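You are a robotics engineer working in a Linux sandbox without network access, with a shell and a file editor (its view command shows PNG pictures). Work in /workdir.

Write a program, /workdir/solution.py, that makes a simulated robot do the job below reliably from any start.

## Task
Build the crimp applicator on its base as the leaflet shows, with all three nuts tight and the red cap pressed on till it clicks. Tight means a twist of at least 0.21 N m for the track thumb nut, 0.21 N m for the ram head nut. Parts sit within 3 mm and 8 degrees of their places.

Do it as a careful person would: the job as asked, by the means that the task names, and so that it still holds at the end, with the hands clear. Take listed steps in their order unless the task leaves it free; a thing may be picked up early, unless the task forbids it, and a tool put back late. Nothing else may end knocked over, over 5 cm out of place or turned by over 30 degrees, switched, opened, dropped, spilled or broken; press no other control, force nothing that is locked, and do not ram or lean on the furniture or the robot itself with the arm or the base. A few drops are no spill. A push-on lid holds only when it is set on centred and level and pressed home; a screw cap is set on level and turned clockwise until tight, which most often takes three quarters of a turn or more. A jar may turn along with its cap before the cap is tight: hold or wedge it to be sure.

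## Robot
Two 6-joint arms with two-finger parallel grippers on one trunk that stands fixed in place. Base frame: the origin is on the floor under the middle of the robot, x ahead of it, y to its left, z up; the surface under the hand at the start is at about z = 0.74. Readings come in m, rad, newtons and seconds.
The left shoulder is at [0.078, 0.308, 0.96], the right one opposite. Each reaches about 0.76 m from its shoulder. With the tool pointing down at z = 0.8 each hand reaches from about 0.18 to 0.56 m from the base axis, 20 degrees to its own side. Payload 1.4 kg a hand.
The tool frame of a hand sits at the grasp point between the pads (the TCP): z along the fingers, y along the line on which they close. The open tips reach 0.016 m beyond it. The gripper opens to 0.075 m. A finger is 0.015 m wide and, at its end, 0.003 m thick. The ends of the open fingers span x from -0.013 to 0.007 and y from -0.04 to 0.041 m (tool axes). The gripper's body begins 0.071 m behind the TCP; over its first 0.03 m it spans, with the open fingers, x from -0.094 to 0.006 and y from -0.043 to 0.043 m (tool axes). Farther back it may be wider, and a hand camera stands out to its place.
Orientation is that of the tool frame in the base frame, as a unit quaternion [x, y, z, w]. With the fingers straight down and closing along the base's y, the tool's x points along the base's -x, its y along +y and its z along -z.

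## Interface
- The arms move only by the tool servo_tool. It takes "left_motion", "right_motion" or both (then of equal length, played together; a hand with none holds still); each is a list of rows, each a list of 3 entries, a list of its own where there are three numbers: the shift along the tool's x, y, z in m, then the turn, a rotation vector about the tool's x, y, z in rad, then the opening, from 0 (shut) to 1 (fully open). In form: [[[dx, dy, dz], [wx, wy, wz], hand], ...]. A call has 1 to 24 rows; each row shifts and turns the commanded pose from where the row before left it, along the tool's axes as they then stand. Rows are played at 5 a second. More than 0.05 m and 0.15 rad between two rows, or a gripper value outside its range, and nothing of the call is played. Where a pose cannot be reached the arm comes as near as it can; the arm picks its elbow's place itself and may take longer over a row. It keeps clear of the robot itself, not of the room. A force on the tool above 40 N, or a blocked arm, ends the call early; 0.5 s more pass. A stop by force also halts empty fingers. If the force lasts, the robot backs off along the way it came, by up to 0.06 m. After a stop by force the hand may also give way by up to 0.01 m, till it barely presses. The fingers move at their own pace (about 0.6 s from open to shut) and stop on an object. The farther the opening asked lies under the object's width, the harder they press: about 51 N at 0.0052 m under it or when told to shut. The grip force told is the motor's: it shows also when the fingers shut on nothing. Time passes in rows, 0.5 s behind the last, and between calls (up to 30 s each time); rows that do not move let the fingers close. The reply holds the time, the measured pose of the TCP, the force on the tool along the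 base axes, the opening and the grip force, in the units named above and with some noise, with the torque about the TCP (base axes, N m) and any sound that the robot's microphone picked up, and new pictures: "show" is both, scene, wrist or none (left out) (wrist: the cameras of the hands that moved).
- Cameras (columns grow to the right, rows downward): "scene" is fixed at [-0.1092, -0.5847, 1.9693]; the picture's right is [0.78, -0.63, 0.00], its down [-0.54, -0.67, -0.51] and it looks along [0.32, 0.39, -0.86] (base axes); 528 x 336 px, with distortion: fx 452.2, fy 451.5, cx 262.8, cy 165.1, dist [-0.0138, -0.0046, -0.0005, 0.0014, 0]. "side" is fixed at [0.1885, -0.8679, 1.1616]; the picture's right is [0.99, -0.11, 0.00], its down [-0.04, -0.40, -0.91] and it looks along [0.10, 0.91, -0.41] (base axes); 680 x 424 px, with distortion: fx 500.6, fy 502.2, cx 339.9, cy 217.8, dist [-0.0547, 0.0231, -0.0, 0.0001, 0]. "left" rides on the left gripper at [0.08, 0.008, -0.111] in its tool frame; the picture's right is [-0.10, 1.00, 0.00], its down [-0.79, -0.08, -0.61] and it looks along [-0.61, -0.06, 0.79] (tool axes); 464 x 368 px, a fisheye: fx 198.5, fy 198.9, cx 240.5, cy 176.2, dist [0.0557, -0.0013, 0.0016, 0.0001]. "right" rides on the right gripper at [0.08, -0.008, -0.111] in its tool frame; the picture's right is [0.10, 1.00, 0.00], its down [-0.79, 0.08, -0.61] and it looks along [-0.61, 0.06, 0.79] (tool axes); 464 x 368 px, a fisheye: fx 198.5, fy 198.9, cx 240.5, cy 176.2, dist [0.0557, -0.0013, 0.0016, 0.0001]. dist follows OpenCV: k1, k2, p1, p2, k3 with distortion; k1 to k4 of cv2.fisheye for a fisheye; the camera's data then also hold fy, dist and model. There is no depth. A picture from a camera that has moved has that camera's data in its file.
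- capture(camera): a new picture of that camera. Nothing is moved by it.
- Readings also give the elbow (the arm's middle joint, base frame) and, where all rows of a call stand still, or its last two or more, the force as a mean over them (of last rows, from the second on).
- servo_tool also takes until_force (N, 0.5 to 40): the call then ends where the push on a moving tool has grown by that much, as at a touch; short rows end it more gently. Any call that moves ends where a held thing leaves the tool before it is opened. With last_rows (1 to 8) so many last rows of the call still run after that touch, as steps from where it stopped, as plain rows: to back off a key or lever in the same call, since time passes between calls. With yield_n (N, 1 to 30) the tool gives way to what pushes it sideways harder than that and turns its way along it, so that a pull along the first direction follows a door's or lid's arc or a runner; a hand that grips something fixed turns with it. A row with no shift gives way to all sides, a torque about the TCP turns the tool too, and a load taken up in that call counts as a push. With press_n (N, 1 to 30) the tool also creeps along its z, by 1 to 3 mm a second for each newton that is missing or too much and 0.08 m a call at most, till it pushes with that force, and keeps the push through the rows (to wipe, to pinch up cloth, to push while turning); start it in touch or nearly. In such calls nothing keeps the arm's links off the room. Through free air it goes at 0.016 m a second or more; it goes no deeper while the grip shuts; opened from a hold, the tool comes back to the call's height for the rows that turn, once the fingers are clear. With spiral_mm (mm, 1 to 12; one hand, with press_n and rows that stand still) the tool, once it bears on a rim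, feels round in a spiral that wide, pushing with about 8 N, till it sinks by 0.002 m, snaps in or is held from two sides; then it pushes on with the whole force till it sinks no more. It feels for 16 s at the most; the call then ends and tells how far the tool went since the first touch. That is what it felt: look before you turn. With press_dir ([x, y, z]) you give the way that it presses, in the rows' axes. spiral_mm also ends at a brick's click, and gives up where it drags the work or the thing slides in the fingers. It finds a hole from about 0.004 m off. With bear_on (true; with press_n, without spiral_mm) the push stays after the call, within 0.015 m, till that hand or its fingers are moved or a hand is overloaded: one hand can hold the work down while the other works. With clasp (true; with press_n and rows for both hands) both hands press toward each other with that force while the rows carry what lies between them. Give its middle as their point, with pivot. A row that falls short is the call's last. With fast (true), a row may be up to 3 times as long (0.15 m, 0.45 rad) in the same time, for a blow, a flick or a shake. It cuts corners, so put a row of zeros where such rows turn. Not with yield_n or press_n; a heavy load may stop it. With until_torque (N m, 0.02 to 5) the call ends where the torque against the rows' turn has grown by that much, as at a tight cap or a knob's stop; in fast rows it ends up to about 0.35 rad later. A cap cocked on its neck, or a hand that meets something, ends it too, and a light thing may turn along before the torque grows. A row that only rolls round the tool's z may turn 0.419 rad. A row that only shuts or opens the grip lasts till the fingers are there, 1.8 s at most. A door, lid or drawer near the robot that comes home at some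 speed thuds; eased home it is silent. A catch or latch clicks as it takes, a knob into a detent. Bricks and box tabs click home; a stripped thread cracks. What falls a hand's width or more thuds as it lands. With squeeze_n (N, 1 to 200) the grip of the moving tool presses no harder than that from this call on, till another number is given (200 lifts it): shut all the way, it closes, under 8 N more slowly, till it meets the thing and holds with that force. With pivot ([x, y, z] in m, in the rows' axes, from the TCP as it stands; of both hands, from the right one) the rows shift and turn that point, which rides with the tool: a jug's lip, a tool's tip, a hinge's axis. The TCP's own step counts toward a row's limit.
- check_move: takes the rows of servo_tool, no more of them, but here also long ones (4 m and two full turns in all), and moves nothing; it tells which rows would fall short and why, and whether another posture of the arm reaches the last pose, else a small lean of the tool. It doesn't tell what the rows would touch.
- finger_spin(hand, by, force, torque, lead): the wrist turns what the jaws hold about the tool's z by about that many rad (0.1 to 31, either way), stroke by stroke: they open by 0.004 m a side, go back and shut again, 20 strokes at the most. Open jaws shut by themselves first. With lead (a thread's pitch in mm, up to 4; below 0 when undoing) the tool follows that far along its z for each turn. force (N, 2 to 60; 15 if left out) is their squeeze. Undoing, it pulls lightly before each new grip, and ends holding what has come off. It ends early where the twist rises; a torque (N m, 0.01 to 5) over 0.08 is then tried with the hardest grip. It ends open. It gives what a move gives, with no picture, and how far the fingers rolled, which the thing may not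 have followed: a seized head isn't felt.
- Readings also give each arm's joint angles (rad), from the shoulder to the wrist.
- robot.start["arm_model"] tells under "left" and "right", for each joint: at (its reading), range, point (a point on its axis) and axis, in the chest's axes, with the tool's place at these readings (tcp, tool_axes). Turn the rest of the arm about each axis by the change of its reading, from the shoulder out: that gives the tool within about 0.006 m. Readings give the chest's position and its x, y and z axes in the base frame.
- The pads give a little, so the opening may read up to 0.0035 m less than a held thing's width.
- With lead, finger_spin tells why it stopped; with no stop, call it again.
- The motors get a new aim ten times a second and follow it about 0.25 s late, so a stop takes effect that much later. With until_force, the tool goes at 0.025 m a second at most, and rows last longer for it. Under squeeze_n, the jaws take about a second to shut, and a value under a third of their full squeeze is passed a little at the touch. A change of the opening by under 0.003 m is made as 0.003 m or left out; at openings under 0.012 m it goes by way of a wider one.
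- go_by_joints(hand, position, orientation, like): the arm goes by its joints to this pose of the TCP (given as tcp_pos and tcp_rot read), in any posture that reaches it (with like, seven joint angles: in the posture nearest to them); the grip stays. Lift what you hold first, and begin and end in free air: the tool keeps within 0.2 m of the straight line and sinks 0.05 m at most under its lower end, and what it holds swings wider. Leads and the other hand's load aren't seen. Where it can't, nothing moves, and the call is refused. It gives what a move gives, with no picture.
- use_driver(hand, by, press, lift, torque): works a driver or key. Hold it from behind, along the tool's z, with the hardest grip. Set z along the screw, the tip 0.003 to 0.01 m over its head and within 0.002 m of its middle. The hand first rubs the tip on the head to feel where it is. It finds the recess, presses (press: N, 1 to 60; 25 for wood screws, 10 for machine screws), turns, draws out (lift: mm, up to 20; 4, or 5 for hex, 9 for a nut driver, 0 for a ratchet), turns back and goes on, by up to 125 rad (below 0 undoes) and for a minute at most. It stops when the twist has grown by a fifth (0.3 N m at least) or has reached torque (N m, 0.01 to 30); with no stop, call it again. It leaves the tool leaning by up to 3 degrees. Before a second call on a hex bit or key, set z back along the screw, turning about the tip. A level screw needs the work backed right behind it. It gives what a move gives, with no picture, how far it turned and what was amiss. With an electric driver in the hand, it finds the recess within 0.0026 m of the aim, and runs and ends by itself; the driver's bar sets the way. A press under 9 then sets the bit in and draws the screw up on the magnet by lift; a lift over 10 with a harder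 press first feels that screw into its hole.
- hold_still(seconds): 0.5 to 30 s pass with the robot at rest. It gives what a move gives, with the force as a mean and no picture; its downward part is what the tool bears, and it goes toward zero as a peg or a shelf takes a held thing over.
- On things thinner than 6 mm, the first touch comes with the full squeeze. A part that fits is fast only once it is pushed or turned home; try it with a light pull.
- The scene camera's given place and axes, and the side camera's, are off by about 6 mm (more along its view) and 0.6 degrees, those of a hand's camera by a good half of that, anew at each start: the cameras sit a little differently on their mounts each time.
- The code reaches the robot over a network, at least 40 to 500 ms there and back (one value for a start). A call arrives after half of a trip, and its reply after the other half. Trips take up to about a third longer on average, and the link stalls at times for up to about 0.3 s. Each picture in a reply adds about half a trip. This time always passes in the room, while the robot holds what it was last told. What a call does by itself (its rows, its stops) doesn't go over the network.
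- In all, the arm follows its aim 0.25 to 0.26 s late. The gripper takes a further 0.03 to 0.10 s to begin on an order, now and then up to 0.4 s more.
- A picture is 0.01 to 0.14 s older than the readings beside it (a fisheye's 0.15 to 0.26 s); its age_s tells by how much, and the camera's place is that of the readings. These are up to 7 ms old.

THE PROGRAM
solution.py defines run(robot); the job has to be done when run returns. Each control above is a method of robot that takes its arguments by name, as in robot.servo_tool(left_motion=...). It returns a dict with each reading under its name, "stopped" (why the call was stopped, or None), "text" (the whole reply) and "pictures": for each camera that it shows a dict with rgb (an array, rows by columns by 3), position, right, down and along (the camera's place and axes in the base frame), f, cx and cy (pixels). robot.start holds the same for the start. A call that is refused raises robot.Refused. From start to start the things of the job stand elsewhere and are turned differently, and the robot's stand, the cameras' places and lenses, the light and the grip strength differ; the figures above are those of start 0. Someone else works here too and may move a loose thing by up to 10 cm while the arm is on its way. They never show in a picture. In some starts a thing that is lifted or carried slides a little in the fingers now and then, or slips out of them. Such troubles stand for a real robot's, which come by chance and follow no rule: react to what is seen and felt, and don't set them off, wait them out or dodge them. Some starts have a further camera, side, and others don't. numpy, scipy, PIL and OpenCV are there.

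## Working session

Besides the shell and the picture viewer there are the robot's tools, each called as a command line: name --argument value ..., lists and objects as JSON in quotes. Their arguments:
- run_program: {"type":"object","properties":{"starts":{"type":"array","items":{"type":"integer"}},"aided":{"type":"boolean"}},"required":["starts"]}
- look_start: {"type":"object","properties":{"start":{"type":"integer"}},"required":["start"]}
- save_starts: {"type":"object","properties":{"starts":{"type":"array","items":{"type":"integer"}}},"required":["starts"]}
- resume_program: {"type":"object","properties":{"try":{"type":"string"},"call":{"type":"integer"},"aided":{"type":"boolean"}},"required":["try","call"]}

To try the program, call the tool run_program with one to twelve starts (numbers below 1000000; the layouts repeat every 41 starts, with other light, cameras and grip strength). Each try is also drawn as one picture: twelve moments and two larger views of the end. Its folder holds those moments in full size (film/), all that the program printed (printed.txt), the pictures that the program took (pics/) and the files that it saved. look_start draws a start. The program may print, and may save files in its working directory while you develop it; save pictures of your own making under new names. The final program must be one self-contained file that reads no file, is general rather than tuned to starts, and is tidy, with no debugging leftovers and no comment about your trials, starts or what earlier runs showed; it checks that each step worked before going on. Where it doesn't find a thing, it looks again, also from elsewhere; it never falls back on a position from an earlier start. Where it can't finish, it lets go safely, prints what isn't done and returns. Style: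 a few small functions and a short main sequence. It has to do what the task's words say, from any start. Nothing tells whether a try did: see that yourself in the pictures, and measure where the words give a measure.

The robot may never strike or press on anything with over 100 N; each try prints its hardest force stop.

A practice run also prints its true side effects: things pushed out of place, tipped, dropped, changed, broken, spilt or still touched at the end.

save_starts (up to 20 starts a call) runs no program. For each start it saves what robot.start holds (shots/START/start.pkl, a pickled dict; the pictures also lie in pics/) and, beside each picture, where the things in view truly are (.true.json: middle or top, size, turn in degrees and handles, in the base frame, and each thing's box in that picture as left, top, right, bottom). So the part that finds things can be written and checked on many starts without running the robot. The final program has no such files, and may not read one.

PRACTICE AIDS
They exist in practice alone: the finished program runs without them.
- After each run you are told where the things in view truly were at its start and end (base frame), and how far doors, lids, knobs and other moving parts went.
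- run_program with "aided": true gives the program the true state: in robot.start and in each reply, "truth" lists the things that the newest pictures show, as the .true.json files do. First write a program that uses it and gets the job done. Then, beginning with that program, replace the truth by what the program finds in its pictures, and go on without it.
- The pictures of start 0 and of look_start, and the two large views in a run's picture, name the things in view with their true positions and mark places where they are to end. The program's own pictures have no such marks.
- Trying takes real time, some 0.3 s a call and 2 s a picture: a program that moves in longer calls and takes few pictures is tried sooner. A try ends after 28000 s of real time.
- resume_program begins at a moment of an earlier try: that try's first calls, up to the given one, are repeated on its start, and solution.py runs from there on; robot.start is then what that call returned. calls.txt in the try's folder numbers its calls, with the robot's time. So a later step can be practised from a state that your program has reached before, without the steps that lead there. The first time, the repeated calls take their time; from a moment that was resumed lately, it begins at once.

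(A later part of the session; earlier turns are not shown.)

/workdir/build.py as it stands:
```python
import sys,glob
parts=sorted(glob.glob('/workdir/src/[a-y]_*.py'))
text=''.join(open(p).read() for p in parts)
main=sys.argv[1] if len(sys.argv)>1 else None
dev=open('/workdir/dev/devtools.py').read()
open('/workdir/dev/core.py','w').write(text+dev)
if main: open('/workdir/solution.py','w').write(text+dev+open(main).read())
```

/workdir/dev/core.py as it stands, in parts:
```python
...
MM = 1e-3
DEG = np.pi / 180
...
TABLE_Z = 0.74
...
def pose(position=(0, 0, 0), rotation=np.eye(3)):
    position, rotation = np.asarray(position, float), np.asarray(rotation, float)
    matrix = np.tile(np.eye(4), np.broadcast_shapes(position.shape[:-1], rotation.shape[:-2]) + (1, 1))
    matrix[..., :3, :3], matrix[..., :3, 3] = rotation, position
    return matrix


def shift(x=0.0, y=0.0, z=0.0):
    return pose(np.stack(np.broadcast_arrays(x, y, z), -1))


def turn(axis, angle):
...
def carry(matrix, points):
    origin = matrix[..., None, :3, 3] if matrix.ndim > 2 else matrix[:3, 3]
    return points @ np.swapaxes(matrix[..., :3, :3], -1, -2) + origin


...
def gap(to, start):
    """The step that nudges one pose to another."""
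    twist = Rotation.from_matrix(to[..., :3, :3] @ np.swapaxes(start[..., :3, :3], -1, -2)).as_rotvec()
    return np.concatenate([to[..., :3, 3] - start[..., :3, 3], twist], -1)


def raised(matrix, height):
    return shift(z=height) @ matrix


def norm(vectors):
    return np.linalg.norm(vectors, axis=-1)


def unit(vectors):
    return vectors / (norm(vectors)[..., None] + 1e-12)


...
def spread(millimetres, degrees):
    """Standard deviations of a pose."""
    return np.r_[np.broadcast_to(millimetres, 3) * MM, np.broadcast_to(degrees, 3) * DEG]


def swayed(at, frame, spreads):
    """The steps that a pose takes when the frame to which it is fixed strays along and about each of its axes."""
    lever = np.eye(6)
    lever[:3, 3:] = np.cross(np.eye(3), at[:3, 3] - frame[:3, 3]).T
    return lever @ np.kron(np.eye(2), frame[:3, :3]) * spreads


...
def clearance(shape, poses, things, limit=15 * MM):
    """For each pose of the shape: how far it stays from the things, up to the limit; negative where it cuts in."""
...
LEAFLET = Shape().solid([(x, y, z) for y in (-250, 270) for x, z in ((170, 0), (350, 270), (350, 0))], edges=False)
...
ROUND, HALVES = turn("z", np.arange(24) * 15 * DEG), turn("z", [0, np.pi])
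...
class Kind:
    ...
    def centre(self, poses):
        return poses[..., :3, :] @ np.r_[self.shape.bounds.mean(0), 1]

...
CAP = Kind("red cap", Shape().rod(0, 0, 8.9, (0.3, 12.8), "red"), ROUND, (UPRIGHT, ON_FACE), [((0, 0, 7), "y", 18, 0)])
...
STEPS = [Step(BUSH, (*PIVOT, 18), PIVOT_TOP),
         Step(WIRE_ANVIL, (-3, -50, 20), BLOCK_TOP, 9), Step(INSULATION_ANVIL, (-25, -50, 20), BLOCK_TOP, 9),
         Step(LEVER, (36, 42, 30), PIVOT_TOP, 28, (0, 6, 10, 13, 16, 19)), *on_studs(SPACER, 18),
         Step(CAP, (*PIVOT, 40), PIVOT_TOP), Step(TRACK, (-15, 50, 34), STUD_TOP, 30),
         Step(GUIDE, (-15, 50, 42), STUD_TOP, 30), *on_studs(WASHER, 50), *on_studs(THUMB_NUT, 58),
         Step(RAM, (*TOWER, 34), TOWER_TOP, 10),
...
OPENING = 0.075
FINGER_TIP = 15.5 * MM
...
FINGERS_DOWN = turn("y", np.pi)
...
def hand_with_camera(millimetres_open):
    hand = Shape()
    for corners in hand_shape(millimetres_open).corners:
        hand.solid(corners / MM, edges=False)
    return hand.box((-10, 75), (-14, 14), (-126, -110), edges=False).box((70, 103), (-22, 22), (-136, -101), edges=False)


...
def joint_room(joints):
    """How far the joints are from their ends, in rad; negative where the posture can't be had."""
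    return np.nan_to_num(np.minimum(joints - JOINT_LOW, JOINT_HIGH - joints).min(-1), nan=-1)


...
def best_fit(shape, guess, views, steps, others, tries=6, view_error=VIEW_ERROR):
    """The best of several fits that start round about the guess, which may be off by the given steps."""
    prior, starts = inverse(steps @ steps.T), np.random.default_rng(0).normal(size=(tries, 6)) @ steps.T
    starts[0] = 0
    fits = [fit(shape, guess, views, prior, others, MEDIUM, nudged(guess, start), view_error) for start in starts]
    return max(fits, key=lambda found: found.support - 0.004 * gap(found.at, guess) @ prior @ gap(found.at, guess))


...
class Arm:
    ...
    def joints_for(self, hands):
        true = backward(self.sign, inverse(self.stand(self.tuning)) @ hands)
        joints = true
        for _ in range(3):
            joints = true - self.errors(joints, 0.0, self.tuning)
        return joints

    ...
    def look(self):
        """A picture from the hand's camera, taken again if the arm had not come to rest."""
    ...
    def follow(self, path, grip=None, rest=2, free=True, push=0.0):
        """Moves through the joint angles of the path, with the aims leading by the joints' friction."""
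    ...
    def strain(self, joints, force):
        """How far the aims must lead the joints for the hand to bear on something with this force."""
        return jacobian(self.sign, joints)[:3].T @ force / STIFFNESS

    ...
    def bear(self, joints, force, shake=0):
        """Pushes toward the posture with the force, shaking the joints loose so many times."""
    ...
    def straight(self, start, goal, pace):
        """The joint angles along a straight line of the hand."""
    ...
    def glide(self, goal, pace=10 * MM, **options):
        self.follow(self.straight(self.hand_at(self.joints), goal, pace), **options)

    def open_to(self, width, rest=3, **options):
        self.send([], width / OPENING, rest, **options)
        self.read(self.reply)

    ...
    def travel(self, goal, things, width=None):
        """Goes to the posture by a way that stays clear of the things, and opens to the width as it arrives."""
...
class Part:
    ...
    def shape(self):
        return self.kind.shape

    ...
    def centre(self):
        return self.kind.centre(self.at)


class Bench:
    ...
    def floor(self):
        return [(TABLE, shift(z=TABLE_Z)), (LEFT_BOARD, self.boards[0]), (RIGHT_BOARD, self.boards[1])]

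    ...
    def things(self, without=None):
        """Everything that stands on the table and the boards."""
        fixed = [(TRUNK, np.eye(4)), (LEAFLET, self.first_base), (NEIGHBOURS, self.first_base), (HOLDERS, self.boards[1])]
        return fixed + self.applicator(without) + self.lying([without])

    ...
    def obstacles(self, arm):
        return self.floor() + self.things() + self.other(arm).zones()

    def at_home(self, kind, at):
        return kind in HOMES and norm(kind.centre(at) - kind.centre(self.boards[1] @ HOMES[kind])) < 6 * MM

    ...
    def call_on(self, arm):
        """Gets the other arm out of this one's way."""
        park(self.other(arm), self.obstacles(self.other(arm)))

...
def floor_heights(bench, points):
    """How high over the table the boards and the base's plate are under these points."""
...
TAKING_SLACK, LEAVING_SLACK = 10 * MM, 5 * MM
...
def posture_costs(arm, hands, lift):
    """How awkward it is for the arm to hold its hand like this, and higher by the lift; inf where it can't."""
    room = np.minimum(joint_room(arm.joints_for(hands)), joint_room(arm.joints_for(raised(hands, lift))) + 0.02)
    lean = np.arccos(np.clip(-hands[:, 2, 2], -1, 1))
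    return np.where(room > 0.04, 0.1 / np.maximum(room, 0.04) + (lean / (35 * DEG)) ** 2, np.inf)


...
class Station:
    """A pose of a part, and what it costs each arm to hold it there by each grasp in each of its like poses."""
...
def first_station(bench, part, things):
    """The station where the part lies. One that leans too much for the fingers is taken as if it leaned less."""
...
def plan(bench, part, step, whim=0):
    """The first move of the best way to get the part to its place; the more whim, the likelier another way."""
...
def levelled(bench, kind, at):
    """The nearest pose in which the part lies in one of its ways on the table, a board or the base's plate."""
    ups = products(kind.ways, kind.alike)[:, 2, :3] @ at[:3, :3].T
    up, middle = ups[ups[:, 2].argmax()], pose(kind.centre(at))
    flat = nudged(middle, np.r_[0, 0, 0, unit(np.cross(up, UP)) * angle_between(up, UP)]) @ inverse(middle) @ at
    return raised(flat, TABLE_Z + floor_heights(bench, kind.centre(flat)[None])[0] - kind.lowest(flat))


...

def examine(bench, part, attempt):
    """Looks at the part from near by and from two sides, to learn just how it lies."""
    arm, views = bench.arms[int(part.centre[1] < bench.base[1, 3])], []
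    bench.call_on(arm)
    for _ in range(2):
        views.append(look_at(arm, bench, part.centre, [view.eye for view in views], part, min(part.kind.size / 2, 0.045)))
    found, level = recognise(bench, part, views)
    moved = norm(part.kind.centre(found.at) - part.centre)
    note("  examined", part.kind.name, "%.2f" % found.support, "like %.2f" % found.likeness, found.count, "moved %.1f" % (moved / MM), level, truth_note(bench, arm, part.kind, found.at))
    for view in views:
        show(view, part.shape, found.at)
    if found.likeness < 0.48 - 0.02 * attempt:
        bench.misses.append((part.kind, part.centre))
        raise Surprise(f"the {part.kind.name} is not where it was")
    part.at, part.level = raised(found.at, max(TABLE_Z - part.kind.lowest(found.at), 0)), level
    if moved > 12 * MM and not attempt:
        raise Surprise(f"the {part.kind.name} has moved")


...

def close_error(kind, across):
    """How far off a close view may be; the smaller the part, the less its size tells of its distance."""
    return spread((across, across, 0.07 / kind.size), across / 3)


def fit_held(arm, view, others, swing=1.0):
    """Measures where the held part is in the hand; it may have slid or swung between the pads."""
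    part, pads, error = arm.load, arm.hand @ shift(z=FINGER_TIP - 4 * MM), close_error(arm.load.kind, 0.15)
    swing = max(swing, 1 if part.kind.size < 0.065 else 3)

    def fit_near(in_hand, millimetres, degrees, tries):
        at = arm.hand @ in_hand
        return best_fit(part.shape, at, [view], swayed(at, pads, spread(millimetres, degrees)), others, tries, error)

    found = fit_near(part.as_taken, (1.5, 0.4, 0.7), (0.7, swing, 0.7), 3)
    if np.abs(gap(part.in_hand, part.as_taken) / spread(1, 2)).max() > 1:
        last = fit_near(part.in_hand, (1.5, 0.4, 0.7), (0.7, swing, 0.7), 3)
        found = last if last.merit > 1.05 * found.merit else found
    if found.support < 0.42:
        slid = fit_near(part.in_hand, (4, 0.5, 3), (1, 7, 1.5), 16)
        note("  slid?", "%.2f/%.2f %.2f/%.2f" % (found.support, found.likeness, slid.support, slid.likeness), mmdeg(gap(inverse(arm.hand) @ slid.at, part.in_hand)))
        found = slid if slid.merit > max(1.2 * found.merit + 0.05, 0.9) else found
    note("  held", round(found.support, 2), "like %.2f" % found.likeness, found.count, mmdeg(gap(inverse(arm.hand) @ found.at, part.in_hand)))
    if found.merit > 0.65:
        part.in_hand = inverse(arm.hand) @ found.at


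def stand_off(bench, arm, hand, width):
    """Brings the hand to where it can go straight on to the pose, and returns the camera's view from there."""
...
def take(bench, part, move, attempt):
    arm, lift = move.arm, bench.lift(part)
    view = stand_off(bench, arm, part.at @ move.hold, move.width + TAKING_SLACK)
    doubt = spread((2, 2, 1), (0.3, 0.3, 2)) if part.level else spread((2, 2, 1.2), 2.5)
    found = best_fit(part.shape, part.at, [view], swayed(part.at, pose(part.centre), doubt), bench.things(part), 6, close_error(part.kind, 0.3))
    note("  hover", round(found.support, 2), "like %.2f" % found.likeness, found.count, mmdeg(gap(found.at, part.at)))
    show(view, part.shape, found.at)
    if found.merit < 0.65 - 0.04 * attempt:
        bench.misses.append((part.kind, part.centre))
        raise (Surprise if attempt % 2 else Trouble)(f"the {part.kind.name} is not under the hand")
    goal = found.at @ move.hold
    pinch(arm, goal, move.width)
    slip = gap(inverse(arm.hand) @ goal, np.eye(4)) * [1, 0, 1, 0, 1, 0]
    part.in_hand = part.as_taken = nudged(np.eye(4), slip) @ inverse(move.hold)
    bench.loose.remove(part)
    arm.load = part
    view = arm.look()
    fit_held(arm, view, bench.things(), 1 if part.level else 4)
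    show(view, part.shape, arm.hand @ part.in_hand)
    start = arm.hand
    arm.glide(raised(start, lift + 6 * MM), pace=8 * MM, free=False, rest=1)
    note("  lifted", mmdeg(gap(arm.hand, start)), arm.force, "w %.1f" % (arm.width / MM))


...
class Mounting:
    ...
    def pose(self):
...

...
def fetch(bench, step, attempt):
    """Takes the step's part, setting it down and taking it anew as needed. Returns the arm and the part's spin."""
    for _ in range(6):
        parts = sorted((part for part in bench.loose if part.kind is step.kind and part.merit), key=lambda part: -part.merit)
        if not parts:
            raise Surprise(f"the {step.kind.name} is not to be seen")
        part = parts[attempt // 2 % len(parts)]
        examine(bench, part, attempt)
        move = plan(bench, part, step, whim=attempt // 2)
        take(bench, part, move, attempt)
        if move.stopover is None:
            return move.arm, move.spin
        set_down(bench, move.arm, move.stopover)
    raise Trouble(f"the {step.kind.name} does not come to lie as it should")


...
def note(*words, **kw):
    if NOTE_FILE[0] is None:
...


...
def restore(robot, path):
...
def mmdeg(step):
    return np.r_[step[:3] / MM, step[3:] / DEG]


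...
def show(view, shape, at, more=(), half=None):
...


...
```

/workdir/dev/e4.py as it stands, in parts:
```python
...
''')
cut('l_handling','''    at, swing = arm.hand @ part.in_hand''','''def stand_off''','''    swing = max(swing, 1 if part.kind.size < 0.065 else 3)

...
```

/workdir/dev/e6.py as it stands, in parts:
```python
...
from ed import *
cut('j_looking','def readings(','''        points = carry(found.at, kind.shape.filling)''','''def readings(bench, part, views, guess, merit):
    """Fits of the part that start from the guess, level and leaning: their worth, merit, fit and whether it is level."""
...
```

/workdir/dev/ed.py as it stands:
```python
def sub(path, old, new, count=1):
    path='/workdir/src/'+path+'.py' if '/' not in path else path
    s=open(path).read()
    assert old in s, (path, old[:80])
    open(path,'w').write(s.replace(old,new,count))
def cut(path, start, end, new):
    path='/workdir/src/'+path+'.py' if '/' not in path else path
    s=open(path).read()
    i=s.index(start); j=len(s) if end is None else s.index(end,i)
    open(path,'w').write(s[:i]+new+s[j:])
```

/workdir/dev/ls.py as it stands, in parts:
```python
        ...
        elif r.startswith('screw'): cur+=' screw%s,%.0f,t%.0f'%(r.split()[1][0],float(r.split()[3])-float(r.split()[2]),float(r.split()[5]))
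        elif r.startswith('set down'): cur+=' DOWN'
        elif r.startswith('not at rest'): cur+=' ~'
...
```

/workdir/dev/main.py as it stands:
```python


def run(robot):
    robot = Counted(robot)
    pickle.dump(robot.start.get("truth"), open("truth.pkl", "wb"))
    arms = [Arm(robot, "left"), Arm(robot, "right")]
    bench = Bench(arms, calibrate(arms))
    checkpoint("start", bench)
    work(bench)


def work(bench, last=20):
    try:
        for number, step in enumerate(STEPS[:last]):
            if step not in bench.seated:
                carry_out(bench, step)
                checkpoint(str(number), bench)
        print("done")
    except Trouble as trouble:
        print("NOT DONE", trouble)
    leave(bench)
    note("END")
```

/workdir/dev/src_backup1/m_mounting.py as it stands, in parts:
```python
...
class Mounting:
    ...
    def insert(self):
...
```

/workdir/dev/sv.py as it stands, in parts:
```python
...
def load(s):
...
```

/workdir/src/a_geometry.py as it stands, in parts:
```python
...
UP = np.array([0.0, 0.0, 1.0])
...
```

```bash
cd /workdir && cat > dev/t35.py <<'EOF'
import sys; sys.path.insert(0,'/workdir/dev')
import core
from core import *
class Rb: start=pickle.load(open('/workdir/shots/37/start.pkl','rb')); Refused=Exception
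bench=restore(Rb,'runs/040_start10/cp_5.pkl')
part=[p for p in bench.loose if p.kind is CAP][0]
arm=bench.arms[0]; rng=np.random.default_rng(0)
print(part.centre*1000, mmdeg(arm.tuning[18:24]), arm.tuning[:6]/DEG)
N=600000
yaw,tilt,roll=rng.uniform(-1.5,1.2,N),rng.uniform(0.4,1.2,N),rng.uniform(-3.14,3.14,N)
for height,depth,slack in ((8,1.5,10),(9,0,8),(9,-2,8)):
    c=np.r_[part.centre[:2],TABLE_Z+height*MM]
    hands=pose(c)@turn('z',yaw)@turn('y',-tilt)@FINGERS_DOWN@turn('z',roll)@shift(-1.3*MM,0,depth*MM-FINGER_TIP)
    J=arm.joints_for(hands); room=joint_room(J)
    inc=np.arcsin(np.abs(hands[:,2,1]))/DEG
    ok=(room>0.0)&(inc<42)
    H=hands[ok]; shape=hand_with_camera(18+slack)
    low=carry(H,shape.vertices)[...,2].min(1)-TABLE_Z
    k=low>0.5*MM
    cl=np.full(len(H),-1.0); cl[k]=np.concatenate([clearance(shape,b,bench.floor()[1:]+bench.things(part),9*MM) for b in np.array_split(H[k],max(1,k.sum()//300))]) if k.any() else 0
    good=cl>2*MM
    print('h',height,'d',depth,'reach',ok.sum(),'over table',k.sum(),'clear',good.sum())
    I=np.flatnonzero(ok)[good]
    for lo in range(0,42,6):
        s=I[(inc[I]>=lo)&(inc[I]<lo+6)]
        if len(s):
            b=s[room[s].argmax()]; print('   inc',lo,len(s),'room %.2f yaw %.0f tilt %.0f roll %.0f'%(room[b],yaw[b]/DEG,tilt[b]/DEG,roll[b]/DEG),J[b].round(2))
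EOF
OMP_NUM_THREADS=1 python dev/t35.py
```

```text
[739.44 122.33 747.44] [-0.47  2.53  3.24  0.06 -0.69 -0.06] [-1.19  0.56  0.47 -1.65  0.49  0.74]
h 8 d 1.5 reach 30063 over table 1 clear 0
h 9 d 0 reach 31374 over table 232 clear 21
   inc 6 1 room 0.01 yaw -21 tilt 50 roll 15 [-0.24  1.51  0.43  0.34  0.07  0.31]
   inc 12 12 room 0.12 yaw -16 tilt 51 roll 21 [-0.26  1.46  0.54  0.26 -0.01  0.35]
   inc 18 8 room 0.13 yaw -13 tilt 52 roll 24 [-0.28  1.46  0.55  0.25 -0.06  0.36]
h 9 d -2 reach 33036 over table 1113 clear 144
   inc 6 4 room 0.06 yaw -21 tilt 50 roll 15 [-0.24  1.48  0.48  0.32  0.07  0.31]
   inc 12 21 room 0.19 yaw -15 tilt 52 roll 22 [-0.27  1.43  0.61  0.21 -0.02  0.35]
   inc 18 60 room 0.27 yaw -13 tilt 53 roll 30 [-0.28  1.4   0.69  0.14 -0.06  0.46]
   inc 24 43 room 0.23 yaw -14 tilt 52 roll 31 [-0.28  1.42  0.65  0.19 -0.06  0.49]
   inc 30 15 room 0.04 yaw -18 tilt 38 roll -117 [-0.16  1.51  0.46  0.53  0.07 -1.95]
   inc 36 1 room 0.00 yaw 0 tilt 37 roll -100 [-0.22  1.5   0.42  0.59 -0.15 -1.95]
```

```bash
cd /workdir && sed -n '/^def placed_planes/,$p' src/a_geometry.py; sed -n 32,113p src/a_geometry.py
```

```text
def placed_planes(things):
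    """The faces of all solids of the given (shape, pose) pairs in the room."""
    return np.concatenate([shape.planes @ inverse(at) for shape, at in things] + [np.zeros((0, Shape.FACES, 4))])


def ray_entries(eye, points, planes, slack=0.0):
    """For each solid and each ray from the eye to a point: the share of the way at which it enters, or inf."""
    start = (planes[..., :3] @ eye + planes[..., 3] + slack).astype(np.float32)[..., None]
    rate = planes[..., :3].astype(np.float32) @ (points - eye).astype(np.float32).T
    with np.errstate(divide="ignore", invalid="ignore"):
        share = -start / rate
    enter = np.where(rate < 0, share, 0).max(1)
    leave = np.where(rate >= 0, share, np.inf).min(1)
    return np.where(enter < leave, enter, np.inf)


def hidden(eye, points, planes, slack=0.25 * MM):
    return (ray_entries(eye, points, planes, slack) < 1).any(0)


def nearest_solid(shape, relative, points, limit):
    """For each relative pose: how near the points come to the shape's solids, up to the limit."""
    placed = carry(relative.astype(np.float32), points.astype(np.float32))
    rows, columns = np.nonzero(((placed > shape.bounds[0] - limit) & (placed < shape.bounds[1] + limit)).all(-1))
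    placed, result = placed[rows, columns], np.full(len(relative), limit)
    for planes, corners in zip(shape.planes, shape.corners):
        near = ((placed > corners.min(0) - limit) & (placed < corners.max(0) + limit)).all(-1)
        np.minimum.at(result, rows[near], (placed[near] @ planes[:, :3].T + planes[:, 3]).max(-1))
    return result


def clearance(shape, poses, things, limit=15 * MM):
    """For each pose of the shape: how far it stays from the things, up to the limit; negative where it cuts in."""
    result = np.full(len(poses), limit)
    for other, at in things:
        relative = inverse(at) @ poses
        corners = carry(relative, shape.vertices)
        near = ((corners.max(1) > other.bounds[0] - limit) & (corners.min(1) < other.bounds[1] + limit)).all(-1)
        near &= result > -3 * MM
        if near.any():
            distance = nearest_solid(other, relative[near], shape.probes, limit)
            if len(other.probes) < 3000:
                distance = np.minimum(distance, nearest_solid(shape, inverse(relative[near]), other.probes, limit))
            result[near] = np.minimum(result[near], distance)
    return result
def pose(position=(0, 0, 0), rotation=np.eye(3)):
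    position, rotation = np.asarray(position, float), np.asarray(rotation, float)
    matrix = np.tile(np.eye(4), np.broadcast_shapes(position.shape[:-1], rotation.shape[:-2]) + (1, 1))
    matrix[..., :3, :3], matrix[..., :3, 3] = rotation, position
    return matrix


def shift(x=0.0, y=0.0, z=0.0):
    return pose(np.stack(np.broadcast_arrays(x, y, z), -1))


def turn(axis, angle):
    angle = np.asarray(angle, float)
    i, j = {"x": (1, 2), "y": (2, 0), "z": (0, 1)}[axis]
    matrix = np.tile(np.eye(4), angle.shape + (1, 1))
    matrix[..., i, i] = matrix[..., j, j] = np.cos(angle)
    matrix[..., j, i], matrix[..., i, j] = np.sin(angle), -np.sin(angle)
    return matrix


def products(*sets):
    """All products of one pose from each set."""
    result = np.eye(4)[None]
    for poses in sets:
        result = (result[:, None] @ np.reshape(poses, (1, -1, 4, 4))).reshape(-1, 4, 4)
    return result


def inverse(matrix):
    return np.linalg.inv(matrix)


def carry(matrix, points):
    origin = matrix[..., None, :3, 3] if matrix.ndim > 2 else matrix[:3, 3]
    return points @ np.swapaxes(matrix[..., :3, :3], -1, -2) + origin


def nudged(matrix, step):
    """The pose after a shift and a turn about its own origin, both along the outer axes."""
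    step = np.asarray(step, float)
    return pose(matrix[..., :3, 3] + step[..., :3], Rotation.from_rotvec(step[..., 3:]).as_matrix() @ matrix[..., :3, :3])


def gap(to, start):
    """The step that nudges one pose to another."""
    twist = Rotation.from_matrix(to[..., :3, :3] @ np.swapaxes(start[..., :3, :3], -1, -2)).as_rotvec()
    return np.concatenate([to[..., :3, 3] - start[..., :3, 3], twist], -1)


def raised(matrix, height):
    return shift(z=height) @ matrix


def norm(vectors):
    return np.linalg.norm(vectors, axis=-1)


def unit(vectors):
    return vectors / (norm(vectors)[..., None] + 1e-12)


def angle_between(a, b):
    return np.arccos(np.clip(np.sum(unit(a) * unit(b), -1), -1, 1))


def heading(matrix):
    return np.arctan2(matrix[1, 0], matrix[0, 0])


def spread(millimetres, degrees):
    """Standard deviations of a pose."""
    return np.r_[np.broadcast_to(millimetres, 3) * MM, np.broadcast_to(degrees, 3) * DEG]


def swayed(at, frame, spreads):
    """The steps that a pose takes when the frame to which it is fixed strays along and about each of its axes."""
    lever = np.eye(6)
    lever[:3, 3:] = np.cross(np.eye(3), at[:3, 3] - frame[:3, 3]).T
    return lever @ np.kron(np.eye(2), frame[:3, :3]) * spreads


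# ---------------------------------------------------------------- shapes (given in mm)
```

```bash
cd /workdir && cat > src/k_raking.py <<'EOF'


# ---------------------------------------------------------------- raking a part to where a hand can take it

AWKWARD, RAKE_LIFT = 12.0, 25 * MM


def raking_stroke(bench, part, way):
    """The arm and the two ends of the best stroke that shifts the part by the way with a finger's back, or None."""
    back = ((part.centre - carry(part.at, part.shape.vertices)) @ unit(way)).max()
    ground = floor_heights(bench, part.centre + np.linspace(-back - 0.02, norm(way), 9)[:, None] * unit(way)).max()
    frame = shift(*part.centre[:2], TABLE_Z + ground + 5 * MM) @ turn("z", np.arctan2(way[1], way[0]))
    lead, tilt, easing, roll = np.array(list(itertools.product((10, 16, 22, 28), range(-30, 56, 5), (0, 10, 20), (-90, 90)))).T
    path = np.array([frame @ shift(share * (norm(way) + 5 * MM) - back - lead * MM) @ turn("y", (tilt - share * easing) * DEG)
                     @ FINGERS_DOWN @ turn("z", roll * DEG) @ shift(2 * MM, 0, -FINGER_TIP) for share in np.linspace(0, 1, 5)])
    costs = np.array([sum(posture_costs(arm, hands, RAKE_LIFT) for hands in path[::4]) + lead / 10 for arm in bench.arms])
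    some, shape = np.flatnonzero(np.isfinite(costs).any(0)), hand_with_camera(0)
    checks = [(path[0], [(part.shape, part.at)], 3 * MM)] + [(hands, bench.floor(), 1 * MM) for hands in path[::2]]
    for hands, things, room in checks + [(hands, bench.things(part), 5 * MM) for hands in path]:
        some = some[clearance(shape, hands[some], things, room) >= room]
    if not len(some):
        return None
    side, best = divmod(costs[:, some].argmin(), len(some))
    return bench.arms[side], path[0, some[best]], path[-1, some[best]]


def better_places(bench, part, limit):
    """The level shifts of the part that leave it where a grasp costs less than the limit, the best first."""
    kind, things, found = part.kind, bench.things(part), []
    for way in np.vstack([length * ROUND[::2, :3, 0] for length in (0.03, 0.055)]):
        at, passed = levelled(bench, kind, pose(way) @ part.at), pose(np.linspace(0.3, 1, 4)[:, None] * way) @ part.at
        even = np.ptp(floor_heights(bench, carry(at, kind.shape.vertices))) == 0 and kind.centre(at)[2] < part.centre[2] + 2 * MM
        if even and kind.centre(at)[0] > bench.first_base[0, 3] - 0.2 and clearance(kind.shape, passed, things).min() > 2 * MM:
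            found.append((Station(bench, kind, at, things, TAKING_SLACK, 30 * MM).best()[0], way))
    return [way for cost, way in sorted(found, key=lambda each: each[0]) if cost < limit]


def rake(bench, part):
    """Shifts a part that lies out of reach or hemmed in to a better place. Tells whether it did."""
    if bench.at_home(part.kind, part.at) or first_station(bench, part, bench.things(part))[1].best()[0] < AWKWARD:
        return False
    for way in better_places(bench, part, 0.7 * AWKWARD):
        if stroke := raking_stroke(bench, part, way):
            arm, first, last = stroke
            note("rake", arm.side, way / MM, "tilt", np.arccos([-first[2, 2], -last[2, 2]]) / DEG)
            bench.call_on(arm)
            arm.open_to(0, rest=1)
            arm.travel(arm.joints_for(raised(first, RAKE_LIFT)), bench.obstacles(arm))
            off = pose(part.kind.centre(seen_again(bench, part, arm.look()).at) - part.centre)
            for _ in range(2):
                arm.glide(off @ first, pace=5 * MM)
                note("   reach", mmdeg(gap(arm.hand, off @ first)), arm.force)
            arm.glide(off @ last, pace=4 * MM, free=False)
            note("   raked", mmdeg(gap(arm.hand, off @ last)), arm.force)
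            part.at = levelled(bench, part.kind, pose(way) @ part.at)
            arm.glide(raised(arm.hand, RAKE_LIFT), free=False)
            return True
    return False
EOF
cat > dev/e7.py <<'EOF'
import sys; sys.path.insert(0,'/workdir/dev')
from ed import *
sub('l_handling','''    view = stand_off(bench, arm, part.at @ move.hold, move.width + TAKING_SLACK)
    doubt = spread((2, 2, 1), (0.3, 0.3, 2)) if part.level else spread((2, 2, 1.2), 2.5)
    found = best_fit(part.shape, part.at, [view], swayed(part.at, pose(part.centre), doubt), bench.things(part), 6, close_error(part.kind, 0.3))
    note("  hover", round(found.support, 2), "like %.2f" % found.likeness, found.count, mmdeg(gap(found.at, part.at)))
    show(view, part.shape, found.at)
''','''    found = seen_again(bench, part, stand_off(bench, arm, part.at @ move.hold, move.width + TAKING_SLACK))
''')
cut('l_handling','def close_error(','def fit_held(','')
sub('j_looking','''def examine(''','''def close_error(kind, across):
    """How far off a close view may be; the smaller the part, the less its size tells of its distance."""
    return spread((across, across, 0.07 / kind.size), across / 3)


def seen_again(bench, part, view):
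    """The fit of an examined part in the view of the hand that is about to touch it."""
    doubt = spread((2, 2, 1), (0.3, 0.3, 2)) if part.level else spread((2, 2, 1.2), 2.5)
    steps = swayed(part.at, pose(part.centre), doubt)
    found = best_fit(part.shape, part.at, [view], steps, bench.things(part), 6, close_error(part.kind, 0.3))
    if found.likeness < 0.5:
        wider = best_fit(part.shape, part.at, [view], 1.6 * steps, bench.things(part), 20, close_error(part.kind, 0.3))
        found = wider if wider.merit > 1.15 * found.merit else found
    note("  hover", round(found.support, 2), "like %.2f" % found.likeness, found.count, mmdeg(gap(found.at, part.at)))
    show(view, part.shape, found.at)
    return found


def examine(''')
sub('j_looking','found.likeness < 0.48 - 0.02 * attempt','found.likeness < 0.5 - 0.02 * attempt')
sub('p_job','''        move = plan(bench, part, step, whim=attempt // 2)
''','''        if rake(bench, part):
            continue
        move = plan(bench, part, step, whim=attempt // 2)
''')
sub('/workdir/dev/ls.py',"        elif r.startswith('set down')","        elif r.startswith('rake '): cur+=' RAKE'\n        elif r.startswith('set down')")
EOF
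python dev/e7.py && python build.py dev/main.py && cat > dev/t34.py <<'EOF'
import sys; sys.path.insert(0,'/workdir/dev')
import core
from core import *
class Rb: start=pickle.load(open('/workdir/shots/37/start.pkl','rb')); Refused=Exception
bench=restore(Rb,'runs/040_start10/cp_5.pkl')
part=[p for p in bench.loose if p.kind is CAP][0]
base0,boards0=bench.base,bench.boards
loose0=[p.at for p in bench.loose]
step=[s for s in STEPS if s.kind is CAP][0]
for name,b,c in ((10,(585,70),(153,68)),(34,(585,70),(140,73)),(30,(585,-30),(108,106)),(32,(535,20),(165,72))):
    mv=shift((b[0]-585)*MM,(b[1]-70)*MM)
    bench.base=bench.first_base=mv@base0; bench.boards=[mv@x for x in boards0]
    for p,a in zip(bench.loose,loose0): p.at=mv@a
    part.at=bench.base@shift(c[0]*MM,c[1]*MM); things=bench.things(part)
    t=time.time()
    print('layout',name,first_station(bench,part,things)[1].best()[0])
    for way in better_places(bench,part,8.4):
        s=raking_stroke(bench,part,way)
        print('  ',way*1000,s and (s[0].side,np.arccos([-s[1][2,2],-s[2][2,2]])/DEG,s[0].joints_for(s[1]),s[0].joints_for(s[2])),'%.1f'%(time.time()-t))
        if s:
            part.at=pose(way)@part.at
            try: plan(bench,part,step)
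            except Trouble as e: print(e)
            break
EOF
OMP_NUM_THREADS=1 python dev/t34.py
```

```text
layout 10 inf
   [-27.5   47.63   0.  ] None 0.5
   [-47.63  27.5    0.  ] None 0.5
   [-55.   0.   0.] None 0.5
layout 34 inf
   [-47.63  27.5    0.  ] None 0.6
   [-27.5   47.63   0.  ] None 0.6
   [-15.    25.98   0.  ] None 0.6
   [-55.   0.   0.] None 0.6
   [ 0. 55.  0.] None 0.6
layout 30 13.168252563476562
   [-47.63  27.5    0.  ] None 0.5
   [-15.    25.98   0.  ] None 0.5
   [ 0. 30.  0.] None 0.5
   [-25.98  15.     0.  ] None 0.5
   [ 0. 55.  0.] None 0.6
layout 32 inf
   [-47.63  27.5    0.  ] None 0.3
   [-55.   0.   0.] None 0.3
   [-27.5   47.63   0.  ] None 0.3
   [-47.63 -27.5    0.  ] None 0.3
   [-25.98  15.     0.  ] None 0.4
   [-30.   0.   0.] None 0.4
   [-25.98 -15.     0.  ] None 0.4
```

```bash
cd /workdir && cat > dev/t36.py <<'EOF'
import sys; sys.path.insert(0,'/workdir/dev')
import core, inspect
from core import *
class Rb: start=pickle.load(open('/workdir/shots/37/start.pkl','rb')); Refused=Exception
bench=restore(Rb,'runs/040_start10/cp_5.pkl')
part=[p for p in bench.loose if p.kind is CAP][0]
src=inspect.getsource(raking_stroke).replace("        some = some[clearance","        print(len(some), sorted(set(zip(lead[some].tolist(),tilt[some].tolist(),roll[some].tolist())))[:14])\n        some = some[clearance")
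exec(src,core.__dict__)
for way in ((-47.6,27.5,0),(-55,0,0),(-53,14,0)):
    print(way); core.raking_stroke(bench,part,np.array(way)*MM)
EOF
OMP_NUM_THREADS=1 python dev/t36.py | grep -v '^0 '
```

```text
(-47.6, 27.5, 0)
17 [(10, 50, -90), (10, 55, -90), (16, 50, -90), (16, 55, -90), (22, 55, -90), (28, 55, -90)]
(-55, 0, 0)
17 [(10, 50, 90), (10, 55, 90), (16, 50, 90), (16, 55, 90), (22, 55, 90), (28, 55, 90)]
(-53, 14, 0)
22 [(10, 50, -90), (10, 50, 90), (10, 55, -90), (10, 55, 90), (16, 55, -90), (16, 55, 90), (22, 55, -90), (22, 55, 90)]
```

```bash
cd /workdir && cat > dev/e8.py <<'EOF'
import sys; sys.path.insert(0,'/workdir/dev')
from ed import *
sub('k_raking','''    lead, tilt, easing, roll = np.array(list(itertools.product((10, 16, 22, 28), range(-30, 56, 5), (0, 10, 20), (-90, 90)))).T
''','''    choices = itertools.product(range(10, 31, 4), [*range(-30, 45, 10), *range(45, 60, 3)], (0, 8, 16), (-90, 90))
    lead, tilt, easing, roll = np.array(list(choices)).T
''')
sub('k_raking','ground + 5 * MM','ground + 5.5 * MM')
sub('k_raking','[(part.shape, part.at)], 3 * MM)','[(part.shape, part.at)], 0.5 * MM)')
sub('k_raking','+ lead / 10 for','- lead / 30 for')
EOF
python dev/e8.py && python build.py dev/main.py && OMP_NUM_THREADS=1 python dev/t34.py;  OMP_NUM_THREADS=1 python dev/t36.py | grep -v '^0 ' | cut -c1-200
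```

```text
layout 10 inf
   [-27.5   47.63   0.  ] None 0.8
   [-47.63  27.5    0.  ] None 0.9
   [-55.   0.   0.] None 0.9
layout 34 inf
   [-47.63  27.5    0.  ] None 0.8
   [-27.5   47.63   0.  ] None 0.8
   [-15.    25.98   0.  ] None 0.9
   [-55.   0.   0.] None 0.9
   [ 0. 55.  0.] None 1.0
layout 30 13.168252563476562
   [-47.63  27.5    0.  ] ('left', array([48., 32.]), array([-0.24,  1.53,  0.51,  0.3 ,  0.19, -1.41]), array([-0.23,  1.36,  0.66,  0.6 ,  0.14, -1.35])) 0.9
   3 plan red cap share 0.0 lean 0 5.8 [('left', 0, 0, -37.5, 0, [0.62, 0.03, 0.78], [0.0, 0.0, 1.0])]
layout 32 inf
   [-47.63  27.5    0.  ] None 0.5
   [-55.   0.   0.] None 0.6
   [-27.5   47.63   0.  ] None 0.6
   [-47.63 -27.5    0.  ] None 0.6
   [-25.98  15.     0.  ] None 0.7
   [-30.   0.   0.] None 0.7
   [-25.98 -15.     0.  ] None 0.7
(-47.6, 27.5, 0)
51 [(10, 48, -90), (10, 51, -90), (10, 54, -90), (10, 57, -90), (14, 48, -90), (14, 51, -90), (14, 54, -90), (14, 57, -90), (18, 51, -90), (18, 54, -90), (18, 57, -90), (22, 51, -90), (22, 54, -90), (
6 [(22, 51, -90), (26, 54, -90)]
6 [(22, 51, -90), (26, 54, -90)]
6 [(22, 51, -90), (26, 54, -90)]
6 [(22, 51, -90), (26, 54, -90)]
(-55, 0, 0)
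48 [(10, 48, 90), (10, 51, 90), (10, 54, 90), (10, 57, 90), (14, 48, 90), (14, 51, 90), (14, 54, 90), (14, 57, 90), (18, 51, 90), (18, 54, 90), (18, 57, 90), (22, 54, 90), (22, 57, 90), (26, 54, 90)]
3 [(26, 54, 90)]
3 [(26, 54, 90)]
3 [(26, 54, 90)]
3 [(26, 54, 90)]
(-53, 14, 0)
60 [(10, 51, -90), (10, 51, 90), (10, 54, -90), (10, 54, 90), (10, 57, -90), (10, 57, 90), (14, 51, -90), (14, 51, 90), (14, 54, -90), (14, 54, 90), (14, 57, -90), (14, 57, 90), (18, 54, -90), (18, 54
```

```bash
cd /workdir && cat > dev/t36.py <<'EOF'
import sys; sys.path.insert(0,'/workdir/dev')
import core, inspect
from core import *
class Rb: start=pickle.load(open('/workdir/shots/37/start.pkl','rb')); Refused=Exception
bench=restore(Rb,'runs/040_start10/cp_5.pkl')
part=[p for p in bench.loose if p.kind is CAP][0]
src=inspect.getsource(raking_stroke).replace("        some = some[clearance","        if len(some) and len(things)>5: print(list(zip(lead[some].tolist(),tilt[some].tolist(),easing[some].tolist(),roll[some].tolist())),[(k,(clearance(shape,hands[some],[t],9*MM)*1000).round().tolist()) for k,t in enumerate(things) if clearance(shape,hands[some],[t],9*MM).min()<8*MM])\n        some = some[clearance")
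exec(src,core.__dict__)
for way in ((-47.6,27.5,0),(-55,0,0),(-53,14,0)):
    print(way); core.raking_stroke(bench,part,np.array(way)*MM)
print(LEAFLET.bounds, bench.first_base[:3,3])
EOF
OMP_NUM_THREADS=1 python dev/t36.py | grep -v '^0 '; ls runs/040_start10/film
```

```text
(-47.6, 27.5, 0)
[(22, 51, 0, -90), (22, 51, 8, -90), (22, 51, 16, -90), (26, 54, 0, -90), (26, 54, 8, -90), (26, 54, 16, -90)] [(1, [-8.0, -8.0, -8.0, -8.0, -8.0, -8.0]), (4, [-1.0, -1.0, -1.0, -3.0, -3.0, -3.0]), (8, [-5.0, -5.0, -5.0, -4.0, -4.0, -4.0])]
(-55, 0, 0)
[(26, 54, 0, 90), (26, 54, 8, 90), (26, 54, 16, 90)] [(1, [-9.0, -9.0, -9.0]), (4, [0.0, 0.0, 0.0])]
(-53, 14, 0)
[[ 0.17 -0.25  0.  ]
 [ 0.35  0.27  0.27]] [0.59 0.06 0.74]
00_0s.png
01_30s.png
02_80s.png
03_105s.png
04_136s.png
05_197s.png
06_273s.png
07_341s.png
08_421s.png
09_520s.png
10_738s.png
11_845s.png
```

View /workdir/runs/040_start10/film.png

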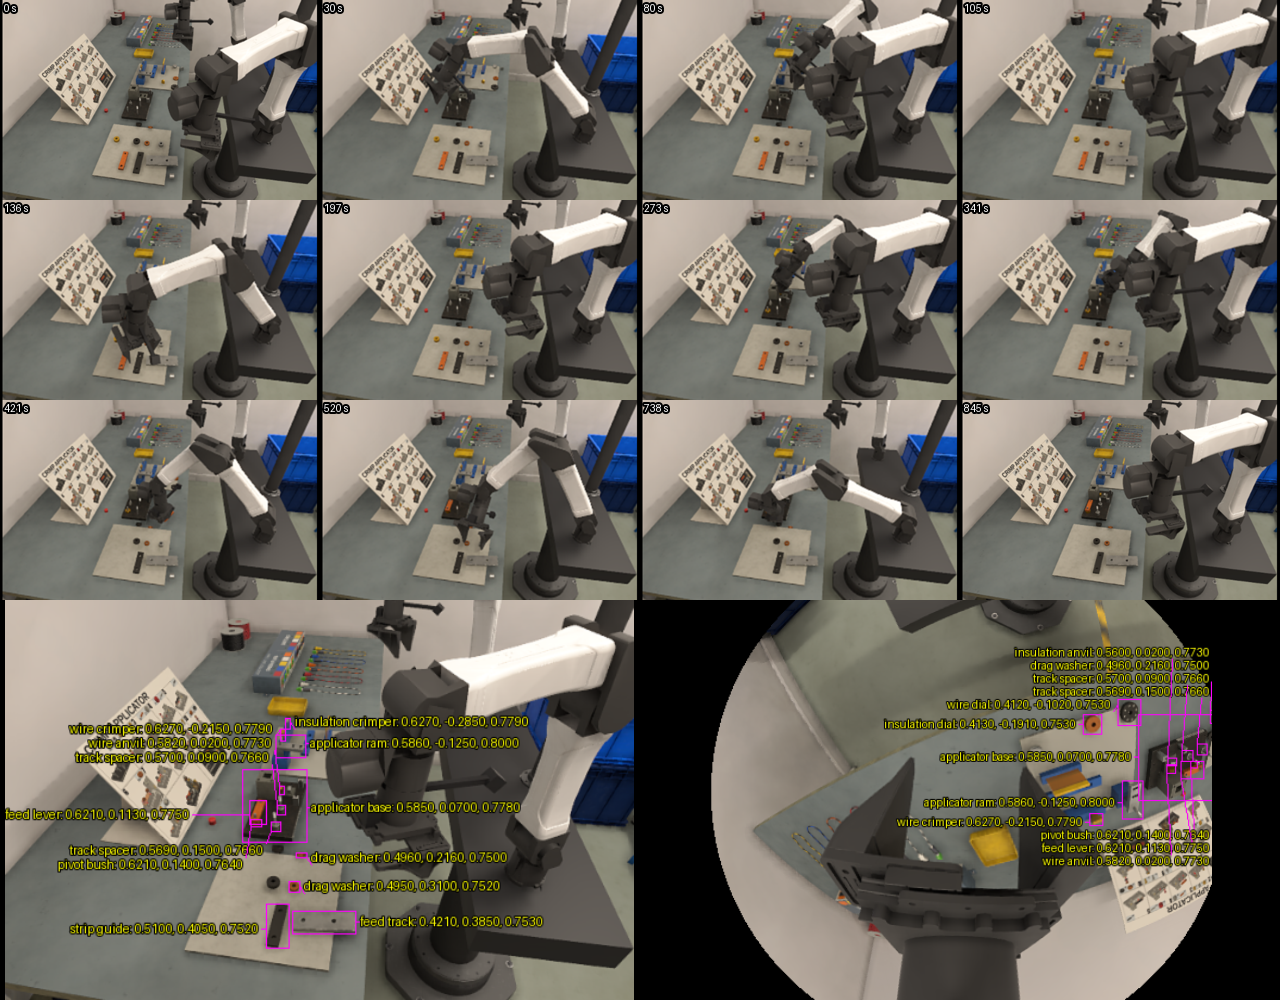

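```bash
cd /workdir && grep CHECKPOINT runs/040_start10/log.txt | tail -1; cat > dev/m_exp.py <<'EOF'


def run(robot):
    bench = restore(robot, "/workdir/runs/040_start10/cp_5.pkl")
    arm = bench.arms[0]
    shape = hand_with_camera(0)
    bench.call_on(arm)
    arm.open_to(0, rest=1)
    for tilt, roll in ((30, 0), (50, 0), (56, 0), (65, 0), (56, 25), (56, -25)):
        hand = shift(0.495, 0.08, TABLE_Z) @ turn("z", -0.47) @ turn("y", -tilt * DEG) @ FINGERS_DOWN @ turn("z", roll * DEG) @ shift(z=-FINGER_TIP)
        hand = raised(hand, TABLE_Z - carry(hand, shape.vertices)[:, 2].min())
        arm.travel(arm.joints_for(raised(hand, 0.02)), bench.obstacles(arm))
        arm.glide(raised(hand, 0.006), pace=4 * MM)
        out = []
        for depth in (0, 3, 6, 9, 12, 15, 18, 22):
            arm.glide(raised(hand, -depth * MM), pace=3 * MM, free=False)
            out.append("%.1f/%.1f" % ((carry(arm.hand, shape.vertices)[:, 2].min() - TABLE_Z) / MM, arm.force[2]))
            if arm.force[2] > 8:
                break
        note("touch", tilt, roll, out, "tip %.1f" % ((carry(arm.hand, np.array([0, 0, FINGER_TIP]))[2] - TABLE_Z) / MM))
        arm.glide(raised(hand, 0.03))
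    arm.open_to(OPENING)
    part = [p for p in bench.loose if p.kind is CAP][0]
    examine(bench, part, 0)
    note("cap", part.centre / MM, bench.base[:3, 3] / MM)
    way = np.array([-0.045, 0.022, 0])
    frame = shift(*part.centre[:2], TABLE_Z + 14.5 * MM) @ turn("z", np.arctan2(way[1], way[0]))
    for tilt in range(38, 56, 2):
        for roll in (-90, 90):
            first = frame @ shift(-0.006) @ turn("y", tilt * DEG) @ FINGERS_DOWN @ turn("z", roll * DEG) @ shift(-1.3 * MM, 0, -FINGER_TIP)
            last = frame @ shift(0.044) @ turn("y", (tilt - 14) * DEG) @ FINGERS_DOWN @ turn("z", roll * DEG) @ shift(-1.3 * MM, 0, -FINGER_TIP)
            room, clear = joint_room(arm.joints_for(np.array([first, last]))).min(), clearance(shape, np.array([first, last]), bench.things(part)).min()
            note(tilt, roll, room, clear)
            if room > 0.08 and clear > 3 * MM:
                break
        else:
            continue
        break
    arm.open_to(0, rest=1)
    arm.travel(arm.joints_for(raised(first, 0.02)), bench.obstacles(arm))
    off = pose(part.kind.centre(seen_again(bench, part, arm.look()).at) - part.centre)
    first, last = off @ first, off @ last
    for _ in range(2):
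        arm.glide(raised(first, 3 * MM), pace=5 * MM)
        note("reach", mmdeg(gap(arm.hand, first)), arm.force)
    path = arm.straight(first, last, 3 * MM)
    arm.bear(path[0], -3 * UP)
    note("bear", mmdeg(gap(arm.hand, first)), arm.force)
    view = arm.look(); show(view, part.shape, off @ part.at)
    for chunk in np.array_split(path, 4):
        arm.follow(chunk, free=False, push=np.array([arm.strain(each, -3 * UP) for each in chunk]))
        note("drag", mmdeg(gap(arm.hand, first)), arm.force)
        view = arm.look(); show(view, part.shape, off @ part.at, half=0.06)
    arm.glide(raised(arm.hand, 0.025), free=False)
    part.at = pose(way) @ part.at
    arm.open_to(OPENING)
    examine(bench, part, 1)
    note("cap", part.centre / MM)
EOF
python build.py dev/m_exp.py
```

```text
 460 CHECKPOINT 5 345
```

resume_program --try "040_start10" --call 345 --aided true

```text
start 10: the program crashed; ended at 748 s after 3 calls; force stops 0; side effects: none; picture: runs/041_start10/film.png
truly, at the start (base frame, m): applicator base middle [0.585, 0.07, 0.778], turned -90.0 degrees; track spacer middle [0.435, 0.31, 0.756], turned -90.0 degrees; drag washer middle [0.495, 0.31, 0.752], turned -90.0 degrees; track spacer middle [0.377, 0.442, 0.75], turned 96.0 degrees; drag washer middle [0.496, 0.216, 0.75], turned 10.0 degrees; feed track middle [0.421, 0.385, 0.753], turned -173.0 degrees; strip guide middle [0.51, 0.405, 0.752], turned -90.0 degrees; pivot bush middle [0.627, 0.31, 0.754], turned -90.0 degrees; feed lever middle [0.57, 0.406, 0.753], turned -90.0 degrees; applicator ram middle [0.586, -0.125, 0.8], turned -90.0 degrees; wire anvil middle [0.483, -0.135, 0.761], turned 150.0 degrees; wire crimper middle [0.627, -0.215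, 0.779], turned -90.0 degrees; insulation anvil middle [0.381, -0.308, 0.753], turned -157.0 degrees; insulation crimper middle [0.627, -0.285, 0.779], turned -90.0 degrees; wire dial middle [0.412, -0.102, 0.753], turned 12.0 degrees; insulation dial middle [0.413, -0.191, 0.753], turned 101.0 degrees
truly, at the end (base frame, m): applicator base middle [0.585, 0.07, 0.778], turned -90.0 degrees; track spacer middle [0.57, 0.15, 0.766], turned 90.0 degrees; drag washer middle [0.495, 0.31, 0.752], turned -90.0 degrees; track spacer middle [0.57, 0.09, 0.766], turned 108.0 degrees; drag washer middle [0.496, 0.216, 0.75], turned 10.0 degrees; feed track middle [0.421, 0.385, 0.753], turned -173.0 degrees; strip guide middle [0.51, 0.405, 0.752], turned -90.0 degrees; pivot bush middle [0.621, 0.14, 0.764], turned -110.0 degrees; feed lever middle [0.621, 0.113, 0.775], turned -91.0 degrees; applicator ram middle [0.586, -0.125, 0.8], turned -90.0 degrees; wire anvil middle [0.583, 0.02, 0.773], turned 90.0 degrees; wire crimper middle [0.627, -0.215, 0.779], turned -90.0 degrees; insulation anvil middle [0.561, 0.02, 0.773], turned -90.0 degrees; insulation crimper middle [0.627, -0.285, 0.779], turned -90.0 degrees; wire dial middle [0.412, -0.102, 0.753], turned 12.0 degrees; insulation dial middle [0.413, -0.191, 0.753], turned 101.0 degrees
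Traceback (most recent call last):
  File "solution.py", line 2686, in run
    arm.travel(arm.joints_for(raised(hand, 0.02)), bench.obstacles(arm))
    ~~~~~~~~~~^^^^^^^^^^^^^^^^^^^^^^^^^^^^^^^^^^^^^^^^^^^^^^^^^^^^^^^^^^
  File "solution.py", line 1028, in travel
    self.follow(path, grips, rest=0)
    ~~~~~~~~~~~^^^^^^^^^^^^^^^^^^^^^
  File "solution.py", line 930, in follow
    raise Surprise(f"the {self.side} arm was stopped")
<run_path>.Surprise: the left arm was stopped
```

```bash
cd /workdir; cat runs/041_start10/log.txt; tail -4 runs/041_start10/calls.txt | cut -c1-300; sed -n '343,347p' runs/040_start10/calls.txt | cut -c1-200; grep -B6 -A3 "CHECKPOINT 5" runs/040_start10/log.txt | cut -c1-200
```

```text
 300 stopped: stopped in row 12 (left hand): the held thing left the tool; the commanded pose is now the measured one []
345 742.9 s servo_tool
346 743.9 s servo_tool
347 747.4 s servo_tool
348 748.2 s go_by_joints
343 740.6 s servo_tool
344 742.0 s servo_tool
345 742.9 s servo_tool
346 748.0 s servo_tool
347 748.9 s servo_tool
 450   TRUE error [-0.25 -0.33 -0.18]
 452   peck aim [-0.03 -0.    0.  ] got [ 2.02 -0.58  0.21] h -0.3 F [1.2 0.6 5.5]
 454   peck aim [-0.08 -0.02  0.  ] got [-1.55  0.39  0.08] h -14.9 F [-1.3 -0.9  3.2]
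 458   lower [-1.71 -0.47  0.11] h -0.8 F [-0.4  0.7  4.2]
 460   base 0.43 502 [-1.1   0.78  1.3   0.04 -0.02  0.2 ]
 460   seat 49 [-0.05 -0.18 -0.11  0.19 -0.42  0.  ] like 0.83 [0.5  0.4  0.37 0.36 0.29 0.33 0.3  0.27 0.24 0.21 0.18 0.13 0.16 0.19 0.14 0.05 0.08 0.08 0.1  0.09 0.09 0.07]
 460 CHECKPOINT 5 345
 460 STEP 6 red cap attempt 0
 465   choices 10 [(1.79, 0.72, 0.83, 'L', 0), (1.65, 0.72, 0.83, 'L', 0), (1.63, 0.75, 0.84, 'f', 1), (1.56, 0.7, 0.83, 'L', 0)]
 465   examined red cap 0.72 like 0.83 112 moved 2.3 True 
```

```bash
cd /workdir && sed -i 's/arm.open_to(0, rest=1)/arm.open_to(3 * MM)/; s/hand_with_camera(0)/hand_with_camera(3)/' dev/m_exp.py src/k_raking.py && python build.py dev/m_exp.py
```

```text
(no output)
```

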